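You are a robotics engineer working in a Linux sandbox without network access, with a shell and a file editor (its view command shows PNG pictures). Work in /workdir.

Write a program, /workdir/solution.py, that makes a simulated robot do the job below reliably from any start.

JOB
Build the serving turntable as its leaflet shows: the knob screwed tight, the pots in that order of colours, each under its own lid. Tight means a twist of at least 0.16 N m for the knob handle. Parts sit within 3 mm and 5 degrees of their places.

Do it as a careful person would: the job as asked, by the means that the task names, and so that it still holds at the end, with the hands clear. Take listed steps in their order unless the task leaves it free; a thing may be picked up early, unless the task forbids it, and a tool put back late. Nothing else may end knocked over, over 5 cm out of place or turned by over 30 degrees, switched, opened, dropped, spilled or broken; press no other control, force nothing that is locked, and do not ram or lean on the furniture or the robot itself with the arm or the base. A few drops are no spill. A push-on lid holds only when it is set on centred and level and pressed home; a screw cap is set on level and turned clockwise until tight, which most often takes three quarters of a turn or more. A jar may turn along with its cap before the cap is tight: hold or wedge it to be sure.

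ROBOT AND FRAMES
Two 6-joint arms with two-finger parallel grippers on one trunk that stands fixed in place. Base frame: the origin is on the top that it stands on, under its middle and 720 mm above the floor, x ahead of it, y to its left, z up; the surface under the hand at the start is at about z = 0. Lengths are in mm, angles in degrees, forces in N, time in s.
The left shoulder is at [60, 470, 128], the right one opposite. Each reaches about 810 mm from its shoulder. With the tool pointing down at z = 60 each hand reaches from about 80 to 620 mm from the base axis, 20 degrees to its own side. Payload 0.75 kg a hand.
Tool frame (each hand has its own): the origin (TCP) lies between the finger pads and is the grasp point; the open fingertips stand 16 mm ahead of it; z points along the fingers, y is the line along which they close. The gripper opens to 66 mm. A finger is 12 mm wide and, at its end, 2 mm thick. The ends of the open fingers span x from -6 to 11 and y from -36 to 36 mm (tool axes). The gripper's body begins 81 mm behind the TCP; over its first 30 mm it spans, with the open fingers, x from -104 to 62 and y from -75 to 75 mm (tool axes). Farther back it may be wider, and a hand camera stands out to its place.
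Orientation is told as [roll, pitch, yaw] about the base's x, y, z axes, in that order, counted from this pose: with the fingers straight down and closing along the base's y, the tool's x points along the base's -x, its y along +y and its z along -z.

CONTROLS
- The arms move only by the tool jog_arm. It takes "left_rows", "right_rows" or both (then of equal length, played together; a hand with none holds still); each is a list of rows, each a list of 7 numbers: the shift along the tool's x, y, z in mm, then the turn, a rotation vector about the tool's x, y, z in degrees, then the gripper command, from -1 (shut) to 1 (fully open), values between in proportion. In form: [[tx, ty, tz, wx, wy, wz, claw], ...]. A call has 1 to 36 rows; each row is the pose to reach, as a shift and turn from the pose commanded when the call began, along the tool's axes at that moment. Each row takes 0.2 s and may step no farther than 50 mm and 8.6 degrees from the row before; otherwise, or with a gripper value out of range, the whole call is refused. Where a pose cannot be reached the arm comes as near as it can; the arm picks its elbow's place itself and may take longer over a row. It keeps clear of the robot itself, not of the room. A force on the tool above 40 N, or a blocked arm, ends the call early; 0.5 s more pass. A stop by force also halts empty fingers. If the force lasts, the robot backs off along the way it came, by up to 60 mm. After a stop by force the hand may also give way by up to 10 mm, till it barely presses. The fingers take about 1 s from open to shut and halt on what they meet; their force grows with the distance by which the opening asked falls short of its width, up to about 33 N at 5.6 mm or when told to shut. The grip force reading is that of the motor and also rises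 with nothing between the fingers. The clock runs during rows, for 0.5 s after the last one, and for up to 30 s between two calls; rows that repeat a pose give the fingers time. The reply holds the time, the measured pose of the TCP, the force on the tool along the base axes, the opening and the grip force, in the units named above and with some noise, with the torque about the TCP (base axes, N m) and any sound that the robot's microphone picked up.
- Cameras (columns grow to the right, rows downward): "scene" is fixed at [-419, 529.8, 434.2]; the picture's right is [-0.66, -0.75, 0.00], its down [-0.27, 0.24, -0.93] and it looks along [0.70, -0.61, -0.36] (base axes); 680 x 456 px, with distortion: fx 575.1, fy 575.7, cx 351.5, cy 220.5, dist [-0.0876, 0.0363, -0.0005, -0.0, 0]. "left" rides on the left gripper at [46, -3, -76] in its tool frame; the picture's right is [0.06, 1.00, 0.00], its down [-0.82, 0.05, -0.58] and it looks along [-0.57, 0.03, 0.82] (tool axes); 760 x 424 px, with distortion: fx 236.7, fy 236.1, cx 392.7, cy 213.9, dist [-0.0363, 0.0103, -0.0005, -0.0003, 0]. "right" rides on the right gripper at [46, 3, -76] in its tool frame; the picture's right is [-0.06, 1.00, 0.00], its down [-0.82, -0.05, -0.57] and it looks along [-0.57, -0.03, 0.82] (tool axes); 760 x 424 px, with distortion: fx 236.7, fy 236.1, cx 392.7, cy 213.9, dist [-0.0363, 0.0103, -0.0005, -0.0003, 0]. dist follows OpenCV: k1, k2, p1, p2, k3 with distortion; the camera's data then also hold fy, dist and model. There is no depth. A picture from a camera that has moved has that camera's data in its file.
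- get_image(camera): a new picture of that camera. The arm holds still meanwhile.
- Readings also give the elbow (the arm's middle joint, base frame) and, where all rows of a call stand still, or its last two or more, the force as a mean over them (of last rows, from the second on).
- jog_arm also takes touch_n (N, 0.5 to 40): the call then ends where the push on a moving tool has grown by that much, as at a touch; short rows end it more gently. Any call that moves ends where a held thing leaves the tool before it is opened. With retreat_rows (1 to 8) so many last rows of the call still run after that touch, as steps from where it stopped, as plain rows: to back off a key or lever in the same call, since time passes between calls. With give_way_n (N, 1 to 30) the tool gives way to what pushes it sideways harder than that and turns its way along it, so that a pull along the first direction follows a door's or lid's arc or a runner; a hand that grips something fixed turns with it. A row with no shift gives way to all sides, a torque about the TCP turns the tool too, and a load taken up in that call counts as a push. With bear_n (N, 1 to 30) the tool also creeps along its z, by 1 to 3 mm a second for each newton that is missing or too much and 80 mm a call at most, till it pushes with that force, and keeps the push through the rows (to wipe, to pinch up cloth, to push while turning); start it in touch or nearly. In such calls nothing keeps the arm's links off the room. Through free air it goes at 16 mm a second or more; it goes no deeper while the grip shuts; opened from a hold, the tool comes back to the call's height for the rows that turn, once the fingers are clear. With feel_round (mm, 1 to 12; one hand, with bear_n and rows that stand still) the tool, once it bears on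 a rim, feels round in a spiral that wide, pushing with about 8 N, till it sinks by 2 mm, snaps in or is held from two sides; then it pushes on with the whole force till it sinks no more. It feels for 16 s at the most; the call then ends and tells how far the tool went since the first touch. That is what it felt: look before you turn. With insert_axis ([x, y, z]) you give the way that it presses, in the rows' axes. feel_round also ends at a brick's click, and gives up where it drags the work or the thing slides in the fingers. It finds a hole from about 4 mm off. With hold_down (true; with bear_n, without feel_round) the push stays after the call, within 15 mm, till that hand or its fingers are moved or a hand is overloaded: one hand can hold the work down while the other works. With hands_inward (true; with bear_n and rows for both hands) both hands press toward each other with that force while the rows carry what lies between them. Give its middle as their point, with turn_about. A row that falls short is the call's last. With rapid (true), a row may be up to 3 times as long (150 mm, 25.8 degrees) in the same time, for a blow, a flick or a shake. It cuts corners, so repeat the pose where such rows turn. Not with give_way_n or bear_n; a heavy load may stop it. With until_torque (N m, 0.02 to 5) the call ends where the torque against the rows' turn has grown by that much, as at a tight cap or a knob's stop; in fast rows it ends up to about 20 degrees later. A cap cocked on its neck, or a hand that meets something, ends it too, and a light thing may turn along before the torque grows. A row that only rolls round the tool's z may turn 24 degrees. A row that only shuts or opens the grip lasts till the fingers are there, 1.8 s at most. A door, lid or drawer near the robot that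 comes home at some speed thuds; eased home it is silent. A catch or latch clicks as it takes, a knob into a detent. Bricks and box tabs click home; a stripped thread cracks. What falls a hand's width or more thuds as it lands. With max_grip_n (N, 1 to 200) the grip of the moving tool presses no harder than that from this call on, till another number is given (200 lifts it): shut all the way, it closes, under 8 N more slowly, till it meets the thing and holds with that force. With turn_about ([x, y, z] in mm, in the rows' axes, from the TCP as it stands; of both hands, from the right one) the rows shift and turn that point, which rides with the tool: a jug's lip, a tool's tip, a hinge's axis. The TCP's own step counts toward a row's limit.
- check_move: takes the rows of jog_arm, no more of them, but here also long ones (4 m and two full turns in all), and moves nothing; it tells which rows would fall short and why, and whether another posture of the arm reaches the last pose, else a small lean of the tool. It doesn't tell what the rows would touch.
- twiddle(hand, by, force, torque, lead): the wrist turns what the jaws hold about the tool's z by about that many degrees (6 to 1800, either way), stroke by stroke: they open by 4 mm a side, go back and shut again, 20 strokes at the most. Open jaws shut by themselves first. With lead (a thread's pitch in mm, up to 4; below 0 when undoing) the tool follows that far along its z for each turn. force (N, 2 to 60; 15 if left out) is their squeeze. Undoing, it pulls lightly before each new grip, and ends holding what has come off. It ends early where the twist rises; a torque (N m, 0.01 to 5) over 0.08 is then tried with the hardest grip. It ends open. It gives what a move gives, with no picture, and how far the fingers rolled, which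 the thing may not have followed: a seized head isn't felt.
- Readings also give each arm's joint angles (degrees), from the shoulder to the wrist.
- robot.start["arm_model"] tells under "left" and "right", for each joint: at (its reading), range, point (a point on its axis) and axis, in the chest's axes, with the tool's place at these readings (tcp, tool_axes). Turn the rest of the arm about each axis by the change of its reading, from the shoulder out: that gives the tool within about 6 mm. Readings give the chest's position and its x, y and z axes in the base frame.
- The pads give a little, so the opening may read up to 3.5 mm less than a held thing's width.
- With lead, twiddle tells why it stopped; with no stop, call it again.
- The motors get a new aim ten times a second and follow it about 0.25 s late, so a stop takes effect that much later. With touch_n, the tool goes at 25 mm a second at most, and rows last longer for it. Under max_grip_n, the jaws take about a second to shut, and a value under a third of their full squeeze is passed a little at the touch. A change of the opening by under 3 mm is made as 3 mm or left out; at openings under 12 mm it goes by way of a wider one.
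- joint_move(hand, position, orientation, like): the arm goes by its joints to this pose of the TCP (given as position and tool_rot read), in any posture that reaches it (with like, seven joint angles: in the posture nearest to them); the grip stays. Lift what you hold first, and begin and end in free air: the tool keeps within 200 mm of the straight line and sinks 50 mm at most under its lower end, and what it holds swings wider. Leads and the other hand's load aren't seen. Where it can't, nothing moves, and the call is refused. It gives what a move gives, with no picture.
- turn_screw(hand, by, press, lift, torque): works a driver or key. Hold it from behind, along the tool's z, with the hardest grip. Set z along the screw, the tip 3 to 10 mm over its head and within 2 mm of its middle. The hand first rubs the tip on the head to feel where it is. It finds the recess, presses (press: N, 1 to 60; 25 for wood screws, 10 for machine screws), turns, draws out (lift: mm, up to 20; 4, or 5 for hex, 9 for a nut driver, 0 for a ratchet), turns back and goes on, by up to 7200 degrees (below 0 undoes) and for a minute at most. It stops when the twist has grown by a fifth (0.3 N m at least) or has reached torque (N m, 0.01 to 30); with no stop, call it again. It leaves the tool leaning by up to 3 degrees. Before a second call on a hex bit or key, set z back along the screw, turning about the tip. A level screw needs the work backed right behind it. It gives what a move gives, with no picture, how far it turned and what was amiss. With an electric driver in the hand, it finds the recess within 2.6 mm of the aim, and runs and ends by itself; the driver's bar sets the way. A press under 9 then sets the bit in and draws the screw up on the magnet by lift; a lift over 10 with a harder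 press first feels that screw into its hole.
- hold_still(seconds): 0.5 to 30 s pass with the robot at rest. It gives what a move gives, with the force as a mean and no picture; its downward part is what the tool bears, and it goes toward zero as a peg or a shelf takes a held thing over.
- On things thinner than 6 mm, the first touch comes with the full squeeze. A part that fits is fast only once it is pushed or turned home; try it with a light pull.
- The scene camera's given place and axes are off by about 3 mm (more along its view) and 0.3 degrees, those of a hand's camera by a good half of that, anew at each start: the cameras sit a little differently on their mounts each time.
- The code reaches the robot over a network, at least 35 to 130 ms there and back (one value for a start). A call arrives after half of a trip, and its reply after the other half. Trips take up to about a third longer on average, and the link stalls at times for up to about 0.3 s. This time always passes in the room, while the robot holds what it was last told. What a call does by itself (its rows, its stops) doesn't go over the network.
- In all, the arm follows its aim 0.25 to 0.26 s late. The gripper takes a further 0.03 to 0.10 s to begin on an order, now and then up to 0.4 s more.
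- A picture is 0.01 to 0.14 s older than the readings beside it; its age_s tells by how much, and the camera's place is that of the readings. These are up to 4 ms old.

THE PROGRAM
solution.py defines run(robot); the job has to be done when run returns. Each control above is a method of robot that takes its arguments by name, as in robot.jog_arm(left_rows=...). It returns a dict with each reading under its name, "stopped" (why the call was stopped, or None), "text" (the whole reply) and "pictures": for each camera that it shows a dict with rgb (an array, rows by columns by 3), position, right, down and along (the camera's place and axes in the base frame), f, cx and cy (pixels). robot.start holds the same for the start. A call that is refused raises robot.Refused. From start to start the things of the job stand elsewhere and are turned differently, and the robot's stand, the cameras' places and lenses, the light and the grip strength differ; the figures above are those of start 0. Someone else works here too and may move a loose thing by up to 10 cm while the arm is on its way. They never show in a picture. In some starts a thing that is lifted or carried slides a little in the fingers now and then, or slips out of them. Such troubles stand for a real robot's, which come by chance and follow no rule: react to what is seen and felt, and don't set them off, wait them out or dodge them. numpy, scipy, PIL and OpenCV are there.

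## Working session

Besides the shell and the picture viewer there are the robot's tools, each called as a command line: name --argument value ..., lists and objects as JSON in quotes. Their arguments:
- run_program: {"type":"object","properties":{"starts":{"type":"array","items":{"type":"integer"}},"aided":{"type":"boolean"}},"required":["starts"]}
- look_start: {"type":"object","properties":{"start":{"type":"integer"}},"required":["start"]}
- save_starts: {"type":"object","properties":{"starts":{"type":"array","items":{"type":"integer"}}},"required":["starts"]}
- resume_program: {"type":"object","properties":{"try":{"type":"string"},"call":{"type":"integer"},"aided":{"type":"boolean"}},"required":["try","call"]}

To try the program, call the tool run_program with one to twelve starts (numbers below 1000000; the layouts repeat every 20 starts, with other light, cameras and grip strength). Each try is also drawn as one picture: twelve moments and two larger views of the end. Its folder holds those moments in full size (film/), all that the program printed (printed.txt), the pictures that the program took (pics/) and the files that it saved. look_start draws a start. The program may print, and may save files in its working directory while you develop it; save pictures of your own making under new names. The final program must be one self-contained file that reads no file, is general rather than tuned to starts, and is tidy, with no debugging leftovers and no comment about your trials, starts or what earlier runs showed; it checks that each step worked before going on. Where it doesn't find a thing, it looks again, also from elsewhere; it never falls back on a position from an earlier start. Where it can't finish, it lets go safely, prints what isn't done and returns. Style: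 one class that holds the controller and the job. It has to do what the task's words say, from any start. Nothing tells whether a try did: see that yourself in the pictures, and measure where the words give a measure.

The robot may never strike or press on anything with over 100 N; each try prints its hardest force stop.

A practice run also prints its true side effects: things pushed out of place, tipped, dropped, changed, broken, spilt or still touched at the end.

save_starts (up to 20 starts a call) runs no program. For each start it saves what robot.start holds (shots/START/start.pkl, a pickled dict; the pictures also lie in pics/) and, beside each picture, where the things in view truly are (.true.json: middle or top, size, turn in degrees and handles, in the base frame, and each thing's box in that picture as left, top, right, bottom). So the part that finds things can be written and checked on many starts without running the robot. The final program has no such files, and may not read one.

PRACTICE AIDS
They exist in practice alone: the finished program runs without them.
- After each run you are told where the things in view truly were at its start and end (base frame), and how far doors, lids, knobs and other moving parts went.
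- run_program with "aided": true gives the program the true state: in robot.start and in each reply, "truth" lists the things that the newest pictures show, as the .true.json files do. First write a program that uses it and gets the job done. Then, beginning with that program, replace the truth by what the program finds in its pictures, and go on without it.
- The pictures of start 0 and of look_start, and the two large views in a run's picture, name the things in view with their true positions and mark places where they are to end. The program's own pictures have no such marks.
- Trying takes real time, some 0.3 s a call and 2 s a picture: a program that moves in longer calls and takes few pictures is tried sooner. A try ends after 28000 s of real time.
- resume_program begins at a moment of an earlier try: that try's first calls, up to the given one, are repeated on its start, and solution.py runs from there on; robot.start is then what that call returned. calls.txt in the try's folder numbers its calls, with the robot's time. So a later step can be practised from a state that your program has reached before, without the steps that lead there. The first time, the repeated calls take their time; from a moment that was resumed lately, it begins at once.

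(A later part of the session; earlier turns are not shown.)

```bash
cd /workdir/dev && cat parts/a_geometry.py parts/b_arms.py
```

```text
"""Builds the serving turntable that the leaflet shows.

Both arms are first calibrated against the turntable's base with their hand cameras. Every part is
then found by its colour and outline, measured again right before it is taken and while it is held,
set in place, and checked there. Lengths are in mm, angles in degrees, poses are 4 x 4 matrices.
"""
from functools import partial
from heapq import merge
from itertools import islice, permutations, product
from types import SimpleNamespace as Record

import cv2
import numpy as np
from scipy.spatial.transform import Rotation

# ---------------------------------------------------------------- poses

FINGERS_DOWN = np.diag([-1.0, 1.0, -1.0, 1.0])


def motion(six):
    """The poses that shifts and rotation vectors (..., 6) lead to."""
    six = np.asarray(six, float)
    flat = six.reshape(-1, 6)
    poses = np.tile(np.eye(4), (len(flat), 1, 1))
    poses[:, :3, :3] = Rotation.from_rotvec(flat[:, 3:], degrees=True).as_matrix()
    poses[:, :3, 3] = flat[:, :3]
    return poses.reshape(six.shape[:-1] + (4, 4))


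def between(start, end):
    """The shifts and rotation vectors from poses to poses, along the first ones' axes."""
    poses = np.linalg.inv(start) @ end
    turns = Rotation.from_matrix(poses[..., :3, :3].reshape(-1, 3, 3)).as_rotvec(degrees=True)
    return np.concatenate([poses[..., :3, 3], turns.reshape(poses.shape[:-2] + (3,))], -1)


def shift(x=0.0, y=0.0, z=0.0):
    return motion([x, y, z, 0, 0, 0])


def turn(x=0.0, y=0.0, z=0.0):
    return motion([0, 0, 0, x, y, z])


def frame(axes, origin):
    left, _, right = np.linalg.svd(np.transpose(axes))
    pose = shift(*origin)
    pose[:3, :3] = left @ right
    return pose


def apply(pose, points):
    return np.asarray(points, float) @ np.swapaxes(pose[..., :3, :3], -1, -2) + pose[..., None, :3, 3]


def spot(pose, point=(0, 0, 0)):
    return pose[..., :3, :3] @ np.asarray(point, float) + pose[..., :3, 3]


def attitude(heading, lean=0.0):
    """A hand that faces a heading, its fingers leaning that way from straight down."""
    return turn(z=heading) @ turn(y=-lean) @ FINGERS_DOWN


def bearing(vector):
    return np.degrees(np.arctan2(vector[1], vector[0]))


def polar(radius, angle):
    return np.array([radius * np.cos(np.radians(angle)), radius * np.sin(np.radians(angle))])


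def wrap(angle, period=360.0):
    return (angle + period / 2) % period - period / 2


def slant(pose):
    return np.degrees(np.arccos(min(1.0, abs(pose[2, 2]))))


def apart(first, second):
    return np.linalg.norm(first[..., :2, 3] - second[..., :2, 3], axis=-1)


def heading_of(tool):
    return bearing(-tool[:3, 0])


def grid(span, step):
    """Level shifts that cover a square."""
    ticks = np.arange(-np.ceil(span / step), np.ceil(span / step) + 1) * step
    return np.stack(np.meshgrid(ticks, ticks, [0.0]), -1).reshape(-1, 3)


def moved(pose, shifts):
    """Copies of a pose, shifted along the base's axes."""
    poses = np.tile(pose, (len(shifts), 1, 1))
    poses[:, :3, 3] += shifts
    return poses


# ---------------------------------------------------------------- arms

JOINTS = [0, 1, 3, 4, 5, 6]
# How far a joint's aim lies from where it comes to rest, after turning down and after turning up.
LAG = np.array([[-.14, -2.7, -.77, -.05, -.3, -.15], [.14, -.2, .15, .05, .3, .15]])
WRIST = (0, 0, -200)
TIP = 16.0
REACH = 596.0
OPEN = 66.0
# Spread of an arm's errors: joint zeros, place and tilt of its foot, sag, place and tilt of its camera.
ERROR_SPREAD = np.array([1, .7, 1, 2.5, 2.5, 3, 6, 6, 5, .25, .25, .3, .3, .5, .5, .5, .2, .2])


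def read_pose(reply, name):
    pose = shift(*reply[name + '_position'])
    pose[:3, :3] = Rotation.from_euler('xyz', reply[name + '_tool_rot'], degrees=True).as_matrix()
    return pose @ FINGERS_DOWN


def camera_pose(picture):
    return frame([picture['right'], picture['down'], picture['along']], picture['position'])


def make_arm(start, name):
    model = start['arm_model'][name]
    chest = frame(start['chest axes'], start['chest position'])
    points = apply(chest, model['point'])[JOINTS]
    twists = np.zeros((6, 4, 4))
    for twist, axis, point in zip(twists, np.array(model['axis'])[JOINTS] @ chest[:3, :3].T, points):
        twist[:3, :3] = np.cross(np.eye(3), axis / np.linalg.norm(axis))
        twist[:3, 3] = -twist[:3, :3] @ point
    zero = np.array(model['at'])[JOINTS]
    mount = np.linalg.inv(read_pose(start, name)) @ camera_pose(start['pictures'][name])
    return Record(name=name, side=np.sign(points[1, 1]), twists=twists, zero=zero, shoulder=points[1], joints=zero,
                  limits=np.array(model['range'])[JOINTS].T, home=chest @ frame(model['tool_axes'], model['tcp']),
                  given_mount=mount, mount=mount, errors=np.zeros(len(ERROR_SPREAD)), table=None, lag=LAG.copy(),
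                  free_lag=None, sense=np.ones(6, int), aim=None, opening=OPEN, width=OPEN, held=None, grip=None,
                  parked=False)


def reported(arm, joints):
    """The tool poses that the robot reports at these joint angles."""
    angles = np.radians(joints - arm.zero)[..., None, None]
    links = np.eye(4) + np.sin(angles) * arm.twists + (1 - np.cos(angles)) * (arm.twists @ arm.twists)
    pose = arm.home
    for index in range(5, -1, -1):
        pose = links[..., index, :, :] @ pose
    return pose


def actual(arm, joints, errors=None):
    """The poses that the tool truly has at these joint readings."""
    errors = arm.errors if errors is None else errors
    bent = joints + errors[:6]
    forearm = np.cos(np.radians(joints[..., 1] + joints[..., 2] - 90))
    bent[..., 1] += errors[11] * (np.sin(np.radians(joints[..., 1])) + forearm)
    bent[..., 2] += errors[12] * forearm
    foot = shift(*arm.shoulder) @ motion([*errors[6:11], 0]) @ shift(*-arm.shoulder)
    return foot @ reported(arm, bent)


def true_mount(arm, errors=None):
    errors = arm.errors if errors is None else errors
    return shift(z=TIP) @ motion([*errors[13:18], 0]) @ shift(z=-TIP) @ arm.mount


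def solve(model, arm, goal, joints):
    """The joint angles near the given ones at which the model has the tool at the goal."""
    for _ in range(40):
        poses = model(arm, joints + np.vstack([np.zeros(6), 0.01 * np.eye(6)]))
        slopes = between(poses[0], poses[1:]).T / 0.01
        change = np.linalg.solve(slopes.T @ slopes + 1e-5 * np.eye(6), slopes.T @ between(poses[0], goal))
        size = np.abs(change).max()
        joints = joints + change * min(1.0, 10 / (size + 1e-9))
        if size < 0.003:
            break
    return joints


def posture(arm, goal, margin=2):
    """The joint angles that truly bring the tool to a pose, or None where none keep a margin from their limits."""
    joints = wrap(solve(actual, arm, goal, arm.joints))
    within = (arm.limits[0] + margin < joints).all() and (joints < arm.limits[1] - margin).all()
    return joints if within and np.abs(between(actual(arm, joints), goal)).max() < 0.1 else None


def leverage(arm, joints):
    """How each joint's lag scales with the weight that it bears in a posture."""
    lever = np.linalg.norm((spot(reported(arm, joints), (0, 0, -170)) - arm.shoulder)[:2])
    return np.array([1, lever / 500, max(0.3, (lever - 306 * np.sin(np.radians(joints[1]))) / 300), 1, 1, 1])


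def stretch(arm, poses):
    """The distance from shoulder to wrist that the robot reckons with for these true tool poses."""
    span = np.linalg.norm(spot(poses, WRIST) - arm.shoulder - arm.errors[6:9], axis=-1)
    return span + np.radians(arm.errors[2]) * np.sqrt(np.maximum(606.0 ** 2 - span ** 2, 0)) / 2


def eased(length):
    """The shares of a way at which its rows end, given its length in rows; the first and last go half as far."""
    steps = np.ones(int(np.ceil(length)) + 1 if length > 1 else 1)
    steps[[0, -1]] = 0.5
    return np.cumsum(steps) / steps.sum()


def line(start, end, pace):
    """Poses on the straight way between two poses, at most a pace apart."""
    way = between(start, end)
    return start @ motion(eased(max(np.linalg.norm(way[:3]), 5 * np.linalg.norm(way[3:])) / pace)[:, None] * way)


def spiral(pose, radius):
    """Poses on three level, widening turns round a pose."""
    shares = np.sqrt(np.arange(1, 34) / 33)
    return moved(pose, np.c_[polar(radius * shares, 1080 * shares).T, np.zeros(33)])
```

```bash
cd /workdir/dev && cat parts/c_pictures.py parts/d_shapes.py
```

```text
# ---------------------------------------------------------------- pictures

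# One finger in the tool's frame, y counted outward from its pad: its sharp edges near the tip, and a hull.
FINGER_EDGES = np.array([[(8.7, 1, 16), (16.6, 7, -14)], [(8.8, 0, 16), (-1.5, 0, 16)],
                         [(-1.4, 0, 16), (-6.7, 0, -14)]])
FINGER_HULL = np.array([(10.5, 0, 17), (10.5, 3, 17), (-2.5, 0, 17), (-18, 0, -62), (0, 0, -66), (17, 24, -30),
                        (15, 90, -36), (0, 60, -66)])


def make_view(picture, pose):
    """A picture with what is read off it: tones and their grain for edges, shades for colours."""
    rgb = picture['rgb'].astype(np.float32)
    tone = cv2.GaussianBlur(np.log(rgb + 25), (0, 0), 0.7)
    across, down = (cv2.Sobel(tone, cv2.CV_32F, *order) / 8 for order in ((1, 0), (0, 1)))
    grain = np.dstack([(across ** 2 - down ** 2).sum(2), 2 * (across * down).sum(2)])
    grain = cv2.GaussianBlur(grain / (np.linalg.norm(grain, axis=2, keepdims=True) + 0.003), (0, 0), 1.5)
    shades = np.log(cv2.GaussianBlur(rgb, (0, 0), 1) + 8) @ np.float32([[1, 0, 1 / 3], [-1, -1, 1 / 3], [0, 1, 1 / 3]])
    return Record(pose=pose, picture=picture, tone=tone, grain=grain, shades=shades, lens=np.asarray(picture['dist']),
                  focal=np.array([picture['f'], picture['fy']]), centre=np.array([picture['cx'], picture['cy']]))


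def project(view, points):
    local = (points - view.pose[:3, 3]) @ view.pose[:3, :3]
    flat = local[..., :2] / np.maximum(local[..., 2:], 1.0)
    square = np.minimum((flat * flat).sum(-1, keepdims=True), 6.0)
    flat = flat * (1 + square * (view.lens[0] + square * view.lens[1]) + 2 * flat @ view.lens[[3, 2], None])
    return np.clip((flat + square * view.lens[[3, 2]]) * view.focal + view.centre, -5000, 5000)


def sample(image, pixels, blend=True, outside=0.0):
    flat = pixels.reshape(-1, 2).astype(np.float32)
    padded = np.resize(flat, (len(flat) // 256 + 1, 256, 2))
    values = cv2.remap(image, padded, None, cv2.INTER_LINEAR if blend else cv2.INTER_NEAREST,
                       borderValue=(outside,) * 4)
    return values.reshape((-1,) + image.shape[2:])[:len(flat)].reshape(pixels.shape[:-1] + image.shape[2:])


def paint(image, view, points, value):
    """Fills the picture's hull of the points."""
    ahead = (points - view.pose[:3, 3]) @ view.pose[:3, 2] > 3
    if ahead.sum() > 2:
        cv2.fillConvexPoly(image, cv2.convexHull(project(view, points[ahead]).round().astype(np.int32)), value)


def normals_at(view, points, along, outward):
    """Where contour points lie in the picture, and the contour's outward normals there."""
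    pixels = project(view, points)
    normals = (project(view, points + 0.2 * along) - pixels)[..., ::-1] * (1, -1)
    side = np.sign((normals * (project(view, points + 0.2 * outward) - pixels)).sum(-1, keepdims=True))
    return pixels, normals * side / (np.linalg.norm(normals, axis=-1, keepdims=True) + 1e-9)


def find_edges(view, pixels, normals, brighter, window):
    """The nearest strong edge along each normal; brighter is +1 or -1 where the inside is known to be so."""
    steps = np.arange(-window - 1, window + 1.01, 0.5)
    tones = sample(view.tone, pixels[:, None] + steps[:, None] * normals[:, None])
    slopes = tones[:, 2:] - tones[:, :-2]
    strength = np.where(brighter[:, None] * slopes.sum(2) > 0, 0, np.linalg.norm(slopes, axis=2))
    before, here, after = strength[:, :-2], strength[:, 1:-1], strength[:, 2:]
    merit = ((here >= before) & (here > after)) * np.sqrt(here) * np.exp(-1.4 * (steps[2:-2] / window) ** 2)
    best = np.arange(len(pixels)), merit.argmax(1)
    bend = np.minimum(before[best] - 2 * here[best] + after[best], -1e-6)
    offsets = steps[2:-2][best[1]] + np.clip(0.25 * (before[best] - after[best]) / bend, -0.5, 0.5)
    return pixels + offsets[:, None] * normals, (merit[best] > 0) & (here[best] > 0.055)


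def segments(ends, count):
    """Points along straight edges, and the edges' directions there."""
    ends = np.asarray(ends, float)
    way = ends[:, 1:] - ends[:, :1]
    points = ends[:, :1] + np.linspace(0.12, 0.88, count)[:, None] * way
    return points.reshape(-1, 3), np.repeat(way[:, 0] / np.linalg.norm(way, axis=2), count, 0)


def camera_offset(pictures, mount):
    """How far the camera sits from its given place, by where its pictures show the open fingertips."""
    view = make_view(pictures[0], mount)
    grey = cv2.GaussianBlur(np.mean([picture['rgb'] for picture in pictures], (0, 3)).astype(np.float32), (0, 0), 1)
    points, along = segments(FINGER_EDGES + (0, OPEN / 2, 0), 10)
    outward = np.repeat([(1, 0, 0), (0, -1, 0), (0, -1, 0)], 10, 0)
    points, along, outward = (np.vstack([part, part * (1, -1, 1)]) for part in (points, along, outward))
    grid, best = np.mgrid[-6:7, -6:7, -8:9].reshape(3, -1).T, np.zeros(3)
    for step in (1.0, 0.25, 0.06):
        pixels, normals = normals_at(view, points - (best + step * grid)[:, None], along, outward)
        contrast = sample(grey, pixels + 1.2 * normals) - sample(grey, pixels - 1.2 * normals)
        best = best + step * grid[contrast.sum(1).argmax()]
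    return best


# ---------------------------------------------------------------- the parts

# How high each part sits above the foot of its host, and a ball above the table while it lies in its block.
BALL_SEAT, PLATTER_SEAT, KNOB_SEAT, POT_SEAT, LID_SEAT, BALL_BLOCK = 22.0, 42.0, 45.0, 10.0, 35.0, 11.0
RINGS = [polar(75, 60 * index) for index in range(6)]
WELLS = [polar(77.1, 90 + 72 * index) for index in range(5)]
DRAWN_POTS = [0.4 * well for well in WELLS]
KNOB_FOOT, KNOB_HEAD = [(0, 0), (12.2, 0), (12.4, 13.5), (8.5, 19.5)], [(15.8, 34), (15.7, 47.5), (0, 54)]
# The knob as it lies on its side, from a level frame under its head with x toward its foot.
ON_ITS_SIDE = shift(z=15.4) @ turn(y=-86) @ shift(z=-41)
BALL_PROFILE = [(10 * np.cos(angle), 10 + 10 * np.sin(angle)) for angle in np.radians(np.arange(-70, 90, 10))]
# The leaflet leans back on its stand; its frame lies in the middle of its drawing "from above".
LEAFLET_SLOPE = shift(z=59) @ turn(y=30) @ frame([(0, -1, 0), (0, 0, 1), (-1, 0, 0)], (0, 0, 0))
LEAFLET_CORNERS = np.array([(60, -69, 0), (60, 232, 0), (-360, 232, 0), (-360, -69, 0)])


def outline(profile, brighter=0, centre=(0, 0), play=0.15):
    """Samples of the contour of a convex turned solid; a profile of one (radius, height) is a plain circle.

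    Brighter is +1 or -1 where the inside is known to be so, and play is how far the contour may lie off.
    """
    profile = np.array(profile, float)
    count = int(np.clip(1.3 * profile[:, 0].max(), 24, 80))
    outward = np.c_[polar(1, np.arange(count) * 360 / count).T, np.zeros(count)]
    return (np.tile(centre, (count, 1)), np.tile(np.resize(profile, (16, 2)), (count, 1, 1)),
            np.cross((0, 0, 1), outward), outward, np.full(count, brighter), np.full(count, play))


def side_outline(profile, pose):
    """Samples of the contour that a turned solid shows from above when it lies at a pose, its x axis upward."""
    corners = [(0, radius, height) for radius, height in profile]
    corners = apply(pose, corners + [(0, -radius, height) for _, radius, height in corners[::-1]][1:])
    points, along = segments(np.stack([corners[:-1], corners[1:]], 1), 5)
    return (points[:, :2], np.tile((points * (0, 0, 1))[:, None, 1:], (1, 16, 1)), along, np.cross(along, (0, 0, 1)),
            np.zeros(len(points)), np.full(len(points), 0.6))


def circle(radius, height, count=12):
    return np.c_[polar(radius, np.arange(count) * 360 / count).T, np.full(count, height)]


def gather(outlines):
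    centres, profiles, along, outward, brighter, play = (np.concatenate(column) for column in zip(*outlines))
    profiles = profiles if np.ptp(profiles[:, 2:] - profiles[:, :-2]) else profiles[:, :2]
    return Record(centres=centres, profiles=profiles, along=along, outward=outward, brighter=brighter, play=play)


def make_shape(rims, skin, around, solids, pattern=(), period=0):
    """What a kind of part looks like.

    Rims are the outlines round its axis and pattern the others, which repeat with the period. Skin are points that
    have its colour, around are points that have not, and solids are cylinders (radius, foot, top) that enclose it.
    """
    return Record(rims=gather(rims), edges=gather([*rims, *pattern]), skin=np.vstack(skin), around=around,
                  solids=solids, period=period, top=max([top for _, _, top in solids], default=0))


def platter_shape(tops=(None,) * 5):
    """The platter; tops gives for each well the height of the rim of the pot or lid in it, if there is one."""
    wells = [outline([(radius, 17.7)], sign, well) for well, top in zip(WELLS, tops) if not top
             for radius, sign in ((32.9, 1), (29, -1))]
    wells += [outline([(28, POT_SEAT + 42), (28, top)], 0, well, 1.2) for well, top in zip(WELLS, tops) if top]
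    return make_shape([outline([(115, 1), (115, 8.2)]), outline([(6.5, 44)], -1), outline([(18.9, 44)])],
                      [circle(50, 8), circle(108, 8)], circle(127, 0), [(115, 0, 18), (19, 18, 44)], wells, 72)


SHAPES = {
    'base': make_shape(
        [outline([(100, 1), (100, 20)], -1)], [circle(45, 20), circle(94, 20)], circle(112, 0),
        [(100, 0, 20), (6, 20, 99)],
        [outline([(radius, 30)], sign, ring) for ring in RINGS for radius, sign in ((14.55, 1), (10.3, -1))], 60),
    'platter': platter_shape(),
    'pot': make_shape([outline([(28, 42)]), outline([(24, 42)], -1)], [circle(26, 42)], circle(36, 42), [(28, 0, 42)]),
    'lid': make_shape([outline([(28, 9)])], [circle(23, 11), circle(14, 14, 6)], circle(36, 9),
                      [(28, 0, 11), (9, 11, 31)]),
    'knob': make_shape([outline(KNOB_HEAD, play=0.4), outline([KNOB_FOOT[2], *KNOB_HEAD], -1, play=0.4)],
                       [circle(10, 46, 8), circle(0, 50, 1)], circle(28, 46), [(16, 0, 54)]),
    'fallen knob': make_shape([outline(1.55 * np.array(BALL_PROFILE), play=0.6)], [circle(8, 24, 8), circle(0, 30, 1)],
                              circle(28, 15), [(43, 0, 32)], [side_outline(KNOB_FOOT + KNOB_HEAD, ON_ITS_SIDE)], 360),
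    'ball': make_shape([outline(BALL_PROFILE, play=0.35)], [circle(5, 15, 6), circle(0, 15, 1)], circle(18, 8),
                       [(10, 0, 20)]),
    'leaflet': make_shape([outline([(46, 0)], -1)], [circle(16, 0), circle(43, 0)], circle(52, 0), [],
                          [outline([(11, 0)], 0, pot) for pot in DRAWN_POTS], 72),
}
# Colours against the table's, on a log scale: red over green, blue over green, brightness; middle and spread.
COLOURS = {
    'red': ((.43, .09, -.35), (.13, .07, .35)), 'green': ((-.35, -.1, -.26), (.11, .1, .35)),
    'yellow': ((.04, -.42, -.07), (.06, .13, .35)), 'blue': ((-.31, .42, -.25), (.1, .1, .35)),
    'white': ((-.12, .19, .3), (.05, .06, .25)), 'steel': ((-.14, .22, .2), (.06, .07, .35)),
    'dark brown': ((.08, .07, -.62), (.06, .09, .22)), 'brown': ((.15, -.05, -.53), (.055, .09, .3)),
    'walnut': ((.09, .07, -.68), (.06, .09, .28)), 'printed brown': ((.2, -.1, -.4), (.12, .15, .35)),
}
POT_COLOURS = ('red', 'green', 'yellow', 'blue', 'white')
# How well the colour has to match on parts whose outline alone says little.
LEAST_LIKENESS = {'steel': 0.66, 'walnut': 0.52}


def make_thing(kind, colour, height=0.0):
    """A part. It rests level at a height; once it is placed, it goes along with a host, at a seat in its frame."""
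    rest = LEAFLET_SLOPE if kind == 'leaflet' else shift(z=height)
    return Record(kind=kind, colour=colour, shape=SHAPES[kind], rest=rest, pose=None, sure=False, stay=None,
                  placed=False, host=None, seat=None, origin=None, yaw=0.0, tried=[],
                  name=f'{colour} {kind}' if colour in POT_COLOURS else kind)


def contour(edges, poses, eye):
    """The points of outlines, in their own frame, that an eye sees as edges."""
    eye = np.einsum('...ji,...j->...i', poses[..., :3, :3], eye - poses[..., :3, 3])[..., None, :]
    ahead = ((eye[..., :2] - edges.centres) * edges.outward[:, :2]).sum(-1)
    steep = (edges.profiles[..., 0] - ahead[..., None]) / np.maximum(eye[..., 2:] - edges.profiles[..., 1], 1)
    corner = edges.profiles[np.arange(len(edges.centres)), steep.argmax(-1)]
    return np.concatenate([edges.centres + corner[..., :1] * edges.outward[:, :2], corner[..., 1:]], -1)


def show(view, edges, poses):
    """Outlines at these poses: own points, pixels, normals, and which of them are in sight."""
    local = contour(edges, poses, spot(view.pose))
    axes = np.swapaxes(poses[..., :3, :3], -1, -2)
    points = apply(poses, local)
    pixels, normals = normals_at(view, points, edges.along @ axes, edges.outward @ axes)
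    return local, pixels, normals, in_sight(view, points, pixels)


def in_sight(view, points, pixels):
    return sample(view.cover, pixels, False, 1000) < points[..., 2] + 3


def cover_up(view, things, target=None):
    """Notes for each pixel the height of the fingers or things that it shows; of a target only what juts up counts."""
    hulls = [apply(thing.pose, np.vstack([circle(radius, foot, 24), circle(radius, top, 24)]))
             for thing in things for radius, foot, top in thing.shape.solids[thing is target:]]
    hulls += [apply(thing.pose, LEAFLET_CORNERS) for thing in things if thing.kind == 'leaflet' and thing is not target]
    cover = np.full(view.tone.shape[:2], -100, np.float32)
    for hull in sorted(hulls, key=lambda points: points[:, 2].max()):
        paint(cover, view, hull, float(hull[:, 2].max()))
    for side in (1, -1):
        paint(cover, view, apply(view.tool, (FINGER_HULL + (0, view.width / 2, 0)) * (1, side, 1)), 1000)
    cover[[0, -1]] = cover[:, [0, -1]] = 1000
    view.cover = cv2.dilate(cover, np.ones((5, 5), np.uint8))


def fit(view, edges, start, spread, windows):
    """Fits outlines to the picture's edges, leaning toward the starting pose by its spread."""
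    pose, growth = start, 0.0
    nudges = motion(0.02 * np.eye(6))
    stiffness = np.diag(np.append(spread, 0.25) ** -2.0)
    for window in windows:
        local, pixels, normals, seen = show(view, edges, pose)
        marks, found = find_edges(view, pixels, normals, edges.brighter, window)
        misses = ((marks - pixels) * normals).sum(1) - growth
        slopes = ((project(view, apply(pose @ nudges, local)) - pixels) * normals).sum(2).T / 0.02
        slopes = np.c_[slopes, np.ones(len(slopes))]
        pull, change = stiffness @ np.append(between(pose, start), -growth), np.zeros(7)
        for _ in range(6):
            noise = 0.14 + edges.play ** 2 + ((misses - slopes @ change) * 1.6 / window) ** 2
            weighted = slopes.T * (seen & found) / noise
            change = np.linalg.solve(weighted @ slopes + stiffness, weighted @ misses + pull)
        pose, growth = pose @ motion(change[:6]), growth + change[6]
    close = seen & found & (np.abs(misses - slopes @ change) < 0.6 + edges.play * np.median(np.hypot(*slopes.T[:2])))
    # What the edges alone tell of the pose, as a root of its weight and the offset that goes with it.
    weight, lean = weighted @ slopes, weighted @ (misses - slopes @ change)
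    share = weight[:6, 6] / (weight[6, 6] + stiffness[6, 6])
    lean = lean[:6] - share * (lean[6] - stiffness[6, 6] * growth)
    doubt = np.linalg.inv(weight[:6, :6] - np.outer(share, weight[6, :6]) + 1e-4 * np.eye(6))
    root = np.linalg.inv(np.linalg.cholesky(doubt + np.diag([.3, .3, .3, .08, .08, .08]) ** 2))
    plenty = min(len(seen), 250)
    return Record(pose=pose, seen=seen.sum() / plenty, support=close.sum() / (seen.sum() + 2 + 0.02 * plenty),
                  root=root, offset=root @ doubt @ lean, relative=np.linalg.inv(view.pose) @ pose)


def edge_score(view, edges, poses):
    """How well the picture's edges run along the outlines, for each of many poses."""
    _, pixels, normals, seen = show(view, edges, poses)
    wanted = np.stack([normals[..., 0] ** 2 - normals[..., 1] ** 2, 2 * normals.prod(-1)], -1)
    scores = (sample(view.grain, pixels) * wanted).sum(-1) * seen
    return scores.sum(-1) / (seen.sum(-1) + 0.25 * scores.shape[-1])


def likeness(view, colour, points):
    """What share of the points that are in sight has the colour."""
    pixels = project(view, points)
    seen = in_sight(view, points, pixels)
    middle, spread = COLOURS[colour]
    distance = (((sample(view.shades, pixels) - view.table - middle) / spread) ** 2).sum(-1)
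    return (seen / (1 + (distance / 6) ** 2)).sum(-1) / (seen.sum(-1) + 0.1 * seen.shape[-1])


def table_shade(view, earlier):
    """The table's shade in a picture. Its colour is known after the first; its brightness goes with the exposure."""
    cover_up(view, [])
    points = grid(300, 10) + (*view.pose[:2, 3], 0)
    pixels = project(view, points)
    shades = sample(view.shades, pixels)[in_sight(view, points, pixels) & (abs(points[:, 0] - 280) < 190)]
    if earlier is None:
        return np.median(shades[shades[:, 2] > np.percentile(shades[:, 2], 30)], 0)
    bare = shades[(np.abs(shades - earlier) < (0.035, 0.045, 0.7)).all(1)]
    return np.append(earlier[:2], np.median(bare[:, 2])) if len(bare) > 30 else earlier


def find(view, shape, colour, expected, span, spread):
    """The best fit of a shape within a span of an expected pose, or None where the picture doesn't show it there."""
    def colour_score(shifts):
        inside, outside = (likeness(view, colour, apply(expected, points) + shifts[:, None])
                           for points in (shape.skin, shape.around))
        return inside * (1 - 0.6 * outside)

    step = max(0.6, (view.pose[2, 3] - expected[2, 3] - shape.skin[0, 2]) / 130, span / 250)
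    shifts = grid(max(span - step, 0), 3 * step)
    shifts = shifts[on_table(spot(expected) + shifts)]
    scores = colour_score(shifts)
    best = np.argsort(-scores)[:160]
    shifts = (shifts[best[scores[best] > 0.2], None] + grid(step, step)).reshape(-1, 3)
    if not len(shifts):
        return None
    scores = colour_score(shifts) * edge_score(view, shape.rims, moved(expected, shifts))
    results = []
    while scores.max() > 0.04 and len(results) < 4:
        chosen = shifts[scores.argmax()]
        scores[np.linalg.norm(shifts - chosen, axis=1) < 5 * step] = 0
        pose = shift(*chosen) @ expected
        if shape.period:
            pose = fit(view, shape.rims, pose, (*spread[:5], 0.01), (10, 6, 4) if spread[2] > 3 else (4,)).pose
            poses = pose @ motion(np.outer(np.arange(-shape.period / 2, shape.period / 2), np.eye(6)[5]))
            turned = between(pose, poses[edge_score(view, shape.edges, poses).argmax()])[5]
            pose = (pose if spread[2] > 3 else shift(*(spot(pose) - spot(expected))[:2]) @ expected) @ turn(z=turned)
        result = fit(view, shape.edges, pose, spread, (5, 3, 2, 2))
        result.shape, result.colour = shape, colour
        result.likeness = colour_score(spot(result.pose)[None] - spot(expected))[0]
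        results.append(result)
        if result.support > 0.7 and result.likeness > 0.6:
            break
    results = [result for result in results if result.seen > 0.12 and result.support > 0.5
               and result.likeness > (0.22 if span < 50 and result.support > 0.65 else 0.35)]
    return max(results, key=lambda result: result.support * result.likeness, default=None)


def find_along(view, thing, heights, slide, tilt):
    """The fit of a thing that may be off in height by a range, and along the fingers and in tilt by about so much."""
    shifts = np.array([along * view.tool[:3, 0] + (0, 0, height) for height in np.arange(*heights, 0.5)
                       for along in np.arange(-3 * slide, 3 * slide + 0.1, 0.6)])
    poses = moved(thing.pose, shifts)
    scores = edge_score(view, thing.shape.edges, poses) - 0.004 * np.linalg.norm(shifts, axis=1)
    spread = (slide, slide, max(slide, 1), tilt, tilt, 5)
    return fit(view, thing.shape.edges, poses[scores.argmax()], spread, (4, 4, 4, 3, 3, 2, 2))


def on_table(points):
    return (abs(points[:, 0] - 330) < 400) & (abs(points[:, 1]) < 680)


def read_colours(view, leaflet):
    """The colours of the pots in the leaflet's drawing, counter-clockwise, or None where they aren't plain."""
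    rings = [apply(leaflet.pose, circle(7.5, 0) + (*pot, 0)) for pot in DRAWN_POTS]
    if not all(in_sight(view, ring, project(view, ring)).all() for ring in rings):
        return None
    shades = np.array([np.median(sample(view.shades, project(view, ring)), 0) - view.table for ring in rings])
    misses = {order: np.linalg.norm((shades - [COLOURS[colour][0] for colour in order])[:, :2], axis=1).max()
              for order in permutations(POT_COLOURS)}
    first, second = sorted(misses, key=misses.get)[:2]
    return first if misses[first] < 0.7 * misses[second] else None


def calibrate(arms, sightings, stays):
    """Adjusts the arms' errors and the things' places so that all sightings agree, and tells how well they do.

    A stay is a level pose at which a thing has stood untouched; a sighting refers to one of them.
    """
    count, size = len(sightings), len(ERROR_SPREAD)
    hand, stay, joints, relative, root, offset = (np.array([getattr(sighting, name) for sighting in sightings])
                                                  for name in ('hand', 'stay', 'joints', 'relative', 'root', 'offset'))

    def misfit(errors, places):
        cameras = np.empty((count, 4, 4))
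        for index, arm in enumerate(arms):
            cameras[hand == index] = actual(arm, joints[hand == index], errors[index]) @ true_mount(arm, errors[index])
        return np.einsum('nij,nj->ni', root, between(cameras @ relative, places[stay])) - offset

    errors, places = np.array([arm.errors for arm in arms]), np.array(stays)
    stiffness = np.concatenate([ERROR_SPREAD ** -2.0] * 2 + [np.full(3 * len(stays), 1e-3)])
    level, rows = [0, 1, 5], np.arange(count)
    for scale in (30, 10, 4, 3):
        misses, slopes = misfit(errors, places), np.zeros((count, 6, len(stiffness)))
        for index, nudge in enumerate(0.01 * np.eye(size)):
            slopes[rows, :, hand * size + index] = (misfit(errors + nudge, places) - misses) / 0.01
        for index, nudge in enumerate(motion(0.01 * np.eye(6)[level])):
            slopes[rows, :, 2 * size + 3 * stay + index] = (misfit(errors, places @ nudge) - misses) / 0.01
        weights = np.repeat(1 / (1 + (misses ** 2).sum(1) / scale ** 2), 6)
        slopes = slopes.reshape(6 * count, -1)
        pull = stiffness * np.concatenate([errors.ravel(), np.zeros(3 * len(stays))])
        change = -np.linalg.solve(slopes.T * weights @ slopes + np.diag(stiffness),
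                                  slopes.T * weights @ misses.ravel() + pull)
        errors = errors + change[:2 * size].reshape(2, size)
        places = places @ motion(change[2 * size:].reshape(-1, 3) @ np.eye(6)[level])
    for arm, values in zip(arms, errors):
        arm.errors = values
    stays[:] = places
    return np.linalg.norm(misses, axis=1)
```

```bash
cd /workdir/dev && cat parts/e_room.py; sed -n 1,330p parts/f_job.py
```

```text
# ---------------------------------------------------------------- room for the hand

# Cylinders (x, y, radius, top) that are always there: the table, the robot's pole and the arms' feet.
FIXTURES = [(0, 0, 5000, 0), (0, 0, 48, 70), (-10, 0, 32, 600), (60, 470, 62, 180), (60, -470, 62, 180)]
LEANS = (0, 10, -10, 20, -20, 30, 40)
# How each kind is held: the height of the spot on its axis, where that spot lies between the pads, the width there,
# the opening with which it is taken and let go, how far the hand may lean, and how far it may sink, slide and tilt in
# the fingers. How it is set in: the height above its seat where it first can touch, how far above and beside that the
# seat is looked at, how well it is aimed, how often that is tried with one grip, and for each narrow place the height
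# that is aimed at and the height below which it has passed.
GRASPS = {
    'ball': Record(height=10, pad=(3.7, 0, 11.5), width=20, opening=31, leans=LEANS, slack=None,
                   entry=2, hover=50, aside=0, aim=1.2, tries=3, stages=()),
    'platter': Record(height=31, pad=(4, 0, 0), width=38, opening=60, leans=LEANS, slack=(26, 1.5, 3),
                      entry=57, hover=30, aside=0, aim=0.6, tries=3, stages=((52, 55), (40, 42.5), (-2, 2.5))),
    'knob': Record(height=50, pad=(3.5, 0, 0), width=32, opening=48, leans=(0,), slack=None,
                   entry=3, hover=12, aside=0, aim=0.6, tries=1, stages=((-3, -0.3),)),
    'pot': Record(height=33, pad=(4, 0, 0), width=56, opening=66, leans=LEANS, slack=(22, 1.5, 0.6),
                  entry=8, hover=25, aside=0, aim=0.8, tries=3, stages=((3, 5.5), (-2, 2.2))),
    'lid': Record(height=25, pad=(3.7, 0, 9), width=16, opening=36, leans=LEANS, slack=(12, 1.5, 0.6),
                  entry=7, hover=38, aside=62, aim=0.6, tries=3, stages=((3, 5.5), (-2, 2.0))),
}


def block(*spans):
    ticks = [np.linspace(low, high, int(np.ceil((high - low) / 13)) + 1) for low, high in spans]
    return np.stack(np.meshgrid(*ticks), -1).reshape(-1, 3)


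def hand_points(opening):
    """Points that outline a hand: its rail, its camera, the housing opposite that, and its fingers."""
    parts = [block((-28, 28), (-75, 75), (-76, -76)), block((36, 62), (-12, 12), (-66, -66)),
             block((-106, -40), (-24, 24), (-95, -95)), block((-106, -106), (-24, 24), (-150, -110))]
    for z in np.linspace(TIP, -62, 7):
        rise = TIP - z
        finger = block((-2 - rise / 5, 9 + min(rise / 4, 8)), (opening / 2, opening / 2 + 2 + rise / 2), (z, z))
        parts += [finger, finger * (1, -1, 1)]
    return np.vstack(parts)


def gaps(points, things):
    """How far each point is from the nearest fixture or thing; all that lies behind the leaflet counts as solid."""
    nearest = np.full(points.shape[:-1], np.inf)
    for x, y, radius, top in FIXTURES + [(*thing.pose[:2, 3], radius, thing.pose[2, 3] + top)
                                         for thing in things for radius, _, top in thing.shape.solids]:
        aside = np.hypot(points[..., 0] - x, points[..., 1] - y) - radius
        nearest = np.minimum(nearest, np.maximum(aside, points[..., 2] - top))
    for leaflet in (thing for thing in things if thing.kind == 'leaflet'):
        local = (points - spot(leaflet.pose)) @ LEAFLET_SLOPE[:3, :3] - LEAFLET_CORNERS[1]
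        nearest = np.minimum(nearest, np.max([local[..., 0], local[..., 2], points[..., 2] - 265], 0) - 3)
    return nearest


def room(tools, opening, things):
    """How much room a hand has to spare at each pose, allowing more for its body than for its fingertips."""
    points = hand_points(opening)
    return (gaps(apply(tools, points), things) - 0.1 * (TIP - points[:, 2])).min(-1)


def grip_for(kind, lean):
    """Where a part is to lie in the frame of a hand that takes it leaning."""
    grasp = GRASPS[kind]
    tip_aside = 0.06 * lean if kind == 'ball' else 0.0
    return shift(*grasp.pad) @ shift(x=tip_aside) @ np.linalg.inv(shift(z=grasp.height) @ attitude(0, lean))


def tool_for(point, heading, grip):
    """The pose of a hand that faces a heading and has the part in its grip standing level on a point."""
    hold = np.linalg.inv(grip)
    return shift(*point) @ turn(z=heading - heading_of(hold)) @ hold


def holds(arm, point, grip, opening, rise, things, tried=()):
    """Costs and poses, the best first, of a hand that holds a part on a point and can rise from there."""
    turns = np.arange(-140, 141, 10)
    tools = np.array([tool_for(point, heading, grip) for heading in turns + bearing(point - arm.shoulder)])
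    spare = REACH - np.maximum(stretch(arm, tools), stretch(arm, shift(z=rise) @ tools))
    turns, tools, spare = (column[spare > 0] for column in (turns, tools, spare))
    free, headings = room(tools, opening, things), turns + bearing(point - arm.shoulder)
    costs = (turns / 60) ** 2 + np.maximum(8 - free, 0) ** 2 / 6 + np.maximum(15 - spare, 0) / 10
    costs += sum(np.abs(wrap(headings - heading)) < 25 for heading in tried)
    for index in np.argsort(costs):
        if free[index] > -3 and posture(arm, tools[index]) is not None:
            yield costs[index], tools[index]


def within_reach(arm, pose):
    """A pose, drawn toward the shoulder as far as the arm's reach asks."""
    inward = polar(-2, bearing(spot(pose, WRIST) - arm.shoulder))
    for _ in range(150):
        if stretch(arm, pose) > REACH:
            pose = shift(*inward) @ pose
    return pose


def crossing(arm, start, end, pace):
    """Poses between two postures: the wrist goes straight, and the hand turns as the joints would turn it."""
    first, last = spot(actual(arm, start), WRIST), spot(actual(arm, end), WRIST)
    shares = eased(max(np.linalg.norm(last - first), 5 * np.abs(end - start).max()) / pace)[:, None]
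    poses = actual(arm, start + shares * (end - start))
    poses[:, :3, 3] += first + shares * (last - first) - spot(poses, WRIST)
    return poses


def route(arm, goal, things):
    """The lowest way to a goal that leaves room for the hand and for a load that sinks in it: up, across and down."""
    start = actual(arm, arm.joints)
    load = np.zeros((0, 3))
    if arm.held:
        radius = arm.held.shape.solids[0][0]
        load = apply(arm.grip, np.vstack([circle(ring, -12, 12 + int(ring / 2)) for ring in range(radius, 0, -9)]))
    low, high = sorted([start[2, 3], goal[2, 3]])
    best, most = None, -np.inf
    for level in np.append(low, np.arange(high, high + 160, 10)):
        corners = [within_reach(arm, shift(z=max(0, level - pose[2, 3])) @ pose) for pose in (start, goal)]
        ends = posture(arm, corners[0], -3), posture(arm, corners[1])
        if ends[0] is None or ends[1] is None:
            continue
        tools = crossing(arm, *ends, 8)
        free = min(room(tools, max(arm.width, arm.opening), things).min(),
                   gaps(apply(tools, load), things).min(initial=np.inf))
        if free > most + 1:
            most, best = free, [*line(start, corners[0], 25), *crossing(arm, *ends, 36), *line(corners[1], goal, 25)]
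        if free > 10:
            break
    return best if most > -3 else None


# ---------------------------------------------------------------- the job

# Hand poses (x, y, z, heading) of the left arm, mirrored for the right one, that together overlook its half.
LOOKOUTS = [(270, 70, 230, -20), (410, 240, 230, 0), (280, 300, 240, 0), (140, 210, 270, 0), (170, 100, 220, -30),
            (230, 430, 260, 0), (390, 400, 220, 0), (370, 130, 210, -10), (170, 300, 160, -20), (340, 330, 160, -20)]
PARK = (270, 390, 230, -10)
# Hand poses (distance from the base's axis, z, lean, roll) from which an arm is calibrated.
CHECKS = [(80, 185, 15, 0), (85, 170, 15, 45), (85, 170, 15, -45), (125, 140, 30, 0), (110, 130, 0, 0)]
# The knob's thread, the knob's place in a hand that turns it, and the last joint's angles at the ends of a stroke.
THREAD = 9.0
TURNING_GRIP = np.linalg.inv(shift(z=51) @ attitude(0))
STROKE = (-160, 135)
# How far a hand may lean when it stands the fallen knob up.
RIGHTING_LEANS = (50, -40, 60, -50, -30)
# The torque reading in N m at which the knob is tight: the 0.16 that is asked for, and the wrist's own friction.
TIGHT = 0.235
# The distance from the shoulder within which pots and lids are set with ease.
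NEAR = 540


def station(arm, x, y, z, heading):
    return within_reach(arm, shift(x, arm.side * y, z) @ attitude(arm.side * heading))


def hover_rise(thing):
    """How far above its grasp a hand has to be for its fingertips to clear a thing and its neighbours."""
    grasp = GRASPS[thing.kind]
    return max(thing.shape.top + 12, 55 - thing.rest[2, 3]) - grasp.height + TIP - grasp.pad[2]


def headroom(grasp):
    """How far above its seat a part begins to be lowered straight down."""
    return grasp.entry + min(30, grasp.hover)


def rise(arm, pose):
    return actual(arm, arm.joints)[2, 3] - pose[2, 3]


def grips(arm, thing):
    return abs(arm.width - GRASPS[thing.kind].width + 1) < 4


def check_hold(arm):
    if arm.held and not grips(arm, arm.held):
        raise Setback(f'the {arm.held.name} has slipped out')


def with_grip(arm, rows):
    return {arm.name + '_rows': np.c_[rows, np.full(len(rows), 2 * arm.opening / OPEN - 1)].tolist()}


def falls_short(reply):
    return 'short' in reply['text'] or 'out of reach' in reply['text']


def loose(things):
    return [thing for thing in things if not thing.placed]


def levelled(thing, pose):
    if thing.kind == 'leaflet':
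        return shift(*pose[:2, 3]) @ thing.rest
    return shift(*pose[:2, 3]) @ thing.rest @ turn(z=bearing(pose[:3, 0]))


def convincing(result, support=0.57):
    return result.seen > 0.45 and result.support > support and np.linalg.norm(spot(result.relative)) < 480 \
        and result.likeness > LEAST_LIKENESS.get(result.colour, 0)


def plainly_shown(view, thing):
    """Whether a picture has to show a thing well if it stands where it did."""
    sight_line = spot(view.pose) - spot(thing.pose)
    return np.linalg.norm(sight_line) < min(330, 1.4 * sight_line[2]) \
        and show(view, thing.shape.edges, thing.pose)[3].mean() > 0.85


class Unfinished(Exception):
    """The job can't go on."""


class Setback(Exception):
    """A step has to be begun again."""


class TurntableJob:
    def __init__(self, robot):
        self.robot = robot
        self.left, self.right = self.arms = [make_arm(robot.start, name) for name in ('left', 'right')]
        self.leaflet = make_thing('leaflet', 'printed brown')
        self.base = make_thing('base', 'dark brown')
        self.balls = [make_thing('ball', 'steel', BALL_BLOCK) for _ in RINGS]
        self.platter = make_thing('platter', 'brown')
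        self.knob = make_thing('knob', 'walnut')
        self.pots = {colour: make_thing('pot', colour) for colour in POT_COLOURS}
        self.lids = {colour: make_thing('lid', colour) for colour in POT_COLOURS}
        self.things = [self.base, self.leaflet, self.platter, *self.pots.values(), *self.lids.values(), self.knob,
                       *self.balls]
        self.order, self.holes, self.lead, self.thread = None, None, None, THREAD
        self.calibrated = self.tight = False
        self.sightings, self.stays = [], []
        self.reply = None
        self.read(robot.start)

    # ------------------------------------------------------------ moving

    def read(self, reply):
        self.reply = reply
        for arm in self.arms:
            joints = np.array(reply[arm.name + '_joint angles'])[JOINTS]
            arm.joints = solve(reported, arm, read_pose(reply, arm.name), joints)
            arm.width = reply[arm.name + '_grip_width']

    def sync(self, arm):
        """Makes the pose from which rows are counted a known one again: the one that holds the arm where it is."""
        aim = arm.joints + arm.lag.mean(0) * leverage(arm, arm.joints)
        pose = reported(arm, aim)
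        angles = Rotation.from_matrix((pose @ FINGERS_DOWN)[:3, :3]).as_euler('xyz', degrees=True)
        arm.aim = arm.joints
        self.read(self.robot.joint_move(hand=arm.name, position=spot(pose).tolist(), orientation=angles.tolist(),
                                        like=np.insert(arm.joints, 2, 0).tolist()))
        arm.aim = aim

    def send(self, arm, rows, aim, **options):
        """Plays rows that end at an aim for the joints, and tells whether all of them ran."""
        self.read(self.robot.jog_arm(**with_grip(arm, rows), **options))
        arm.aim = aim
        if self.reply['stopped'] or falls_short(self.reply):
            self.sync(arm)
            return False
        return True

    def play(self, arm, aims, **options):
        """Sends aims for the joints as rows, and tells whether all of them ran."""
        steps = [arm.aim]
        for aim in aims:
            way = between(*reported(arm, np.array([steps[-1], aim])))
            count = 1 + int(max(np.linalg.norm(way[:3]) / 45, np.linalg.norm(way[3:]) / 8))
            steps.extend(np.linspace(steps[-1], aim, count + 1)[1:])
        chunks = [np.array(steps[first:first + 36]) for first in range(1, len(steps), 36)]
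        return all(self.send(arm, between(reported(arm, arm.aim), reported(arm, chunk)), chunk[-1], **options)
                   for chunk in chunks)

    def roll(self, arm, angle, pace, **options):
        """Turns the last joint alone to an angle, and tells whether it got there."""
        way = angle - arm.aim[5]
        turns = [*np.linspace(0, way, int(abs(way) / pace) + 2)[1:], way, way]
        return self.send(arm, np.outer(turns, np.eye(6)[5]), np.append(arm.aim[:5], angle), **options)

    def drive(self, arm, poses, learn=0.4, **options):
        """Takes the tool through true poses, aiming each joint past them by as much as it has been trailing."""
        start = goal = turned = arm.joints
        aims = []
        for pose in poses:
            goal = solve(actual, arm, pose, goal)
            moving = np.abs(goal - turned) > 0.03
            arm.sense, turned = np.where(moving, goal > turned, arm.sense), np.where(moving, goal, turned)
            aims.append(goal + arm.lag[arm.sense, range(6)] * leverage(arm, goal))
        arm.parked = False
        if not self.play(arm, aims + aims[-1:], **options):
            return False
        miss = np.clip((goal - arm.joints) / leverage(arm, goal), -0.8, 0.8)
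        arm.lag[arm.sense, range(6)] += learn * miss * (np.abs(goal - start) > 0.03)
        return True

    def move(self, arm, goal, pace=10, **options):
        return self.drive(arm, line(actual(arm, arm.joints), goal, pace), **options)

    def press(self, arm, depth):
        """Aims the tool below what it rests on; the soft joints turn each millimetre into about a newton."""
        self.move(arm, shift(z=-depth) @ actual(arm, arm.joints), learn=0)

    def permitted(self, arm, poses):
        """Whether the robot, which keeps its hands off its own body, would let one pass through these true poses."""
        joints, aims = arm.joints, []
        for pose in poses:
            joints = solve(actual, arm, pose, joints)
            aims.append(joints + arm.lag.mean(0) * leverage(arm, joints))
        rows = between(reported(arm, arm.aim), reported(arm, np.array(aims)))
        return not falls_short(self.robot.check_move(**with_grip(arm, rows[::-1 - len(rows) // 37][::-1])))

    def travel(self, arm, goals, depth=0.0):
        other = self.arms[arm is self.left]
        if not other.parked and not other.held:
            self.park(other)
        return self.go(arm, goals, depth)

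    def go(self, arm, goals, depth=0.0):
        """Goes to the first of the goals to which, and down to a depth below which, the way is clear; returns it."""
        if not arm.held:
            arm.lag = (arm.lag + LAG) / 2
        for goal in islice(goals, 70):
            poses = route(arm, goal, self.obstacles())
            below = moved(goal, grid(4, 4)[::2] - (0, 0, depth)) if depth else []
            if poses and self.permitted(arm, [*poses, *below]):
                if not self.drive(arm, poses):
                    check_hold(arm)
                    raise Setback(f'the {arm.name} hand was stopped on its way')
                return goal
        raise Setback(f'the {arm.name} hand finds no clear way')

    def park(self, arm):
        self.go(arm, [station(arm, *PARK)])
        arm.parked = True

    def settle(self, arm, goal, tolerance=0.35):
        """Nudges the tool until it stands over a goal, leaving alone what is already near enough."""
        for _ in range(6):
            now, aim = actual(arm, arm.joints), goal.copy()
            if np.linalg.norm(between(now, goal)[3:]) < 0.7:
                aim[:3, :3] = now[:3, :3]
            if abs(now[2, 3] - goal[2, 3]) < max(1.2, tolerance):
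                aim[2, 3] = now[2, 3]
            if np.abs(between(now, aim)).max() < tolerance:
                break
            self.move(arm, aim, learn=0.3)

    def set_opening(self, arm, opening, width=None):
        """Moves the fingers, and gives them more time if they haven't come to the width that is expected."""
        arm.opening = opening
        for _ in range(2):
            self.play(arm, [arm.aim])
            if abs(arm.width - (width or opening)) < 3:
                return

    # ------------------------------------------------------------ seeing

    def obstacles(self, target=None):
        left_out = [target, *(arm.held for arm in self.arms)]
        return [thing for thing in self.things if thing.pose is not None and all(thing is not one for one in left_out)]

    def look(self, arm):
        picture = self.robot.get_image(camera=arm.name)['pictures'][arm.name]
        arm.joints = solve(reported, arm, camera_pose(picture) @ np.linalg.inv(arm.given_mount), arm.joints)
        view = make_view(picture, None)
        view.arm, view.joints, view.width = arm, arm.joints, arm.width
        self.orient(view)
        arm.table = view.table = table_shade(view, arm.table)
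        return view

    def orient(self, view):
        view.tool = actual(view.arm, view.joints)
        view.pose = view.tool @ true_mount(view.arm)
        for arm in self.arms:
            if arm.held:
                arm.held.pose = actual(arm, arm.joints) @ arm.grip

    def measure(self, view, thing, span, spread=(50, 50, 1.5, .3, .3, 20)):
        expected = shift(*view.pose[:2, 3]) @ thing.rest @ turn(z=thing.yaw) if thing.pose is None else thing.pose
        if thing.kind in ('ball', 'knob'):
            spread = (50, 50, .3, .3, .3, 20)
        if thing is self.platter and self.order:
            thing.shape = platter_shape([self.pots[colour].placed * (POT_SEAT + 42 + 2 * self.lids[colour].placed)
                                         for colour in self.order])
        cover_up(view, [other for other in self.things if other.pose is not None], thing)
        shapes = [SHAPES['knob'], SHAPES['fallen knob']] if thing is self.knob else [thing.shape]
        results = [find(view, shape, thing.colour, expected, span, spread) for shape in shapes]
        return max(filter(None, results), key=lambda result: result.support * min(result.seen, 0.8), default=None)

    def sight(self, view, thing, span=12):
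        """Looks for a thing near where it was, and notes where it is; a far view doesn't overrule what is known."""
        result = self.measure(view, thing, span)
        if result:
            if thing.kind in ('base', 'platter', 'pot', 'lid') and not thing.placed and convincing(result, 0.65):
                if thing.stay is not None and apart(result.pose, self.stays[thing.stay]) > 7:
                    thing.stay = None
                self.record(view, thing, result)
            if not thing.sure or np.linalg.norm(spot(result.relative)) < 300:
                thing.shape = result.shape
                self.put(thing, view.pose @ result.relative)
        return result

    def record(self, view, thing, result):
        """Adds a sighting of a thing that stands level at a known height to the calibration."""
        if thing.stay is None:
            thing.stay = len(self.stays)
            self.stays.append(levelled(thing, result.pose))
        result.hand, result.stay, result.joints = int(view.arm is self.right), thing.stay, view.joints
        self.sightings.append(result)
        misses = calibrate(self.arms, self.sightings, self.stays)
        self.orient(view)
        return misses

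    def put(self, thing, pose):
        """Notes where a thing is; what sits on it goes along."""
        thing.pose = levelled(thing, pose)
        thing.yaw = bearing(pose[:3, 0]) * (thing is not self.leaflet)
        for other in self.things:
            if other.host is thing:
                self.put(other, thing.pose @ other.seat)

    def calibrate_arm(self, arm):
        """Finds the errors of an arm's readings from pictures of the base in several postures."""
        base, rough = self.base, (50, 50, 8, 3, 3, 20)
        for lookout in [LOOKOUTS[0], *LOOKOUTS]:
            self.travel(arm, [shift(z=max(0, 220 - lookout[2])) @ station(arm, *lookout)])
            view, base.stay, count, pictures = self.look(arm), None, len(self.sightings), []
            result = self.measure(view, base, 300, rough)
            if result is None:
                continue
            for check in [None, *CHECKS]:
                if check:
                    distance, height, lean, roll = check
                    heading = bearing(spot(base.pose) - arm.shoulder)
                    pose = shift(*base.pose[:2, 3], height) @ turn(z=heading) @ shift(x=-distance) @ attitude(0, lean)
                    self.travel(arm, [within_reach(arm, pose @ turn(z=share * roll)) for share in (1, 0.5, 0)])
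                    view = self.look(arm)
                    result = self.measure(view, base, 45, rough)
                pictures.append(view.picture)
                if result:
                    misses = self.record(view, base, result)
                    self.put(base, self.stays[base.stay])
            if len(self.sightings) - count > 4 and misses[count:].max() < 12:
                arm.mount = shift(*camera_offset(pictures, arm.given_mount)) @ arm.given_mount
                calibrate(self.arms, self.sightings, self.stays)
                return
            del self.sightings[count:]
            arm.errors = np.zeros_like(arm.errors)
        raise Unfinished('the base was not found')

    def calibrate_arms(self):
        for arm in self.arms:
            self.sync(arm)
        self.calibrate_arm(self.left)
        first = self.base.stay
        self.calibrate_arm(self.right)
        if apart(self.stays[first], self.stays[self.base.stay]) < 35:
            for sighting in self.sightings:
                sighting.stay = first
```

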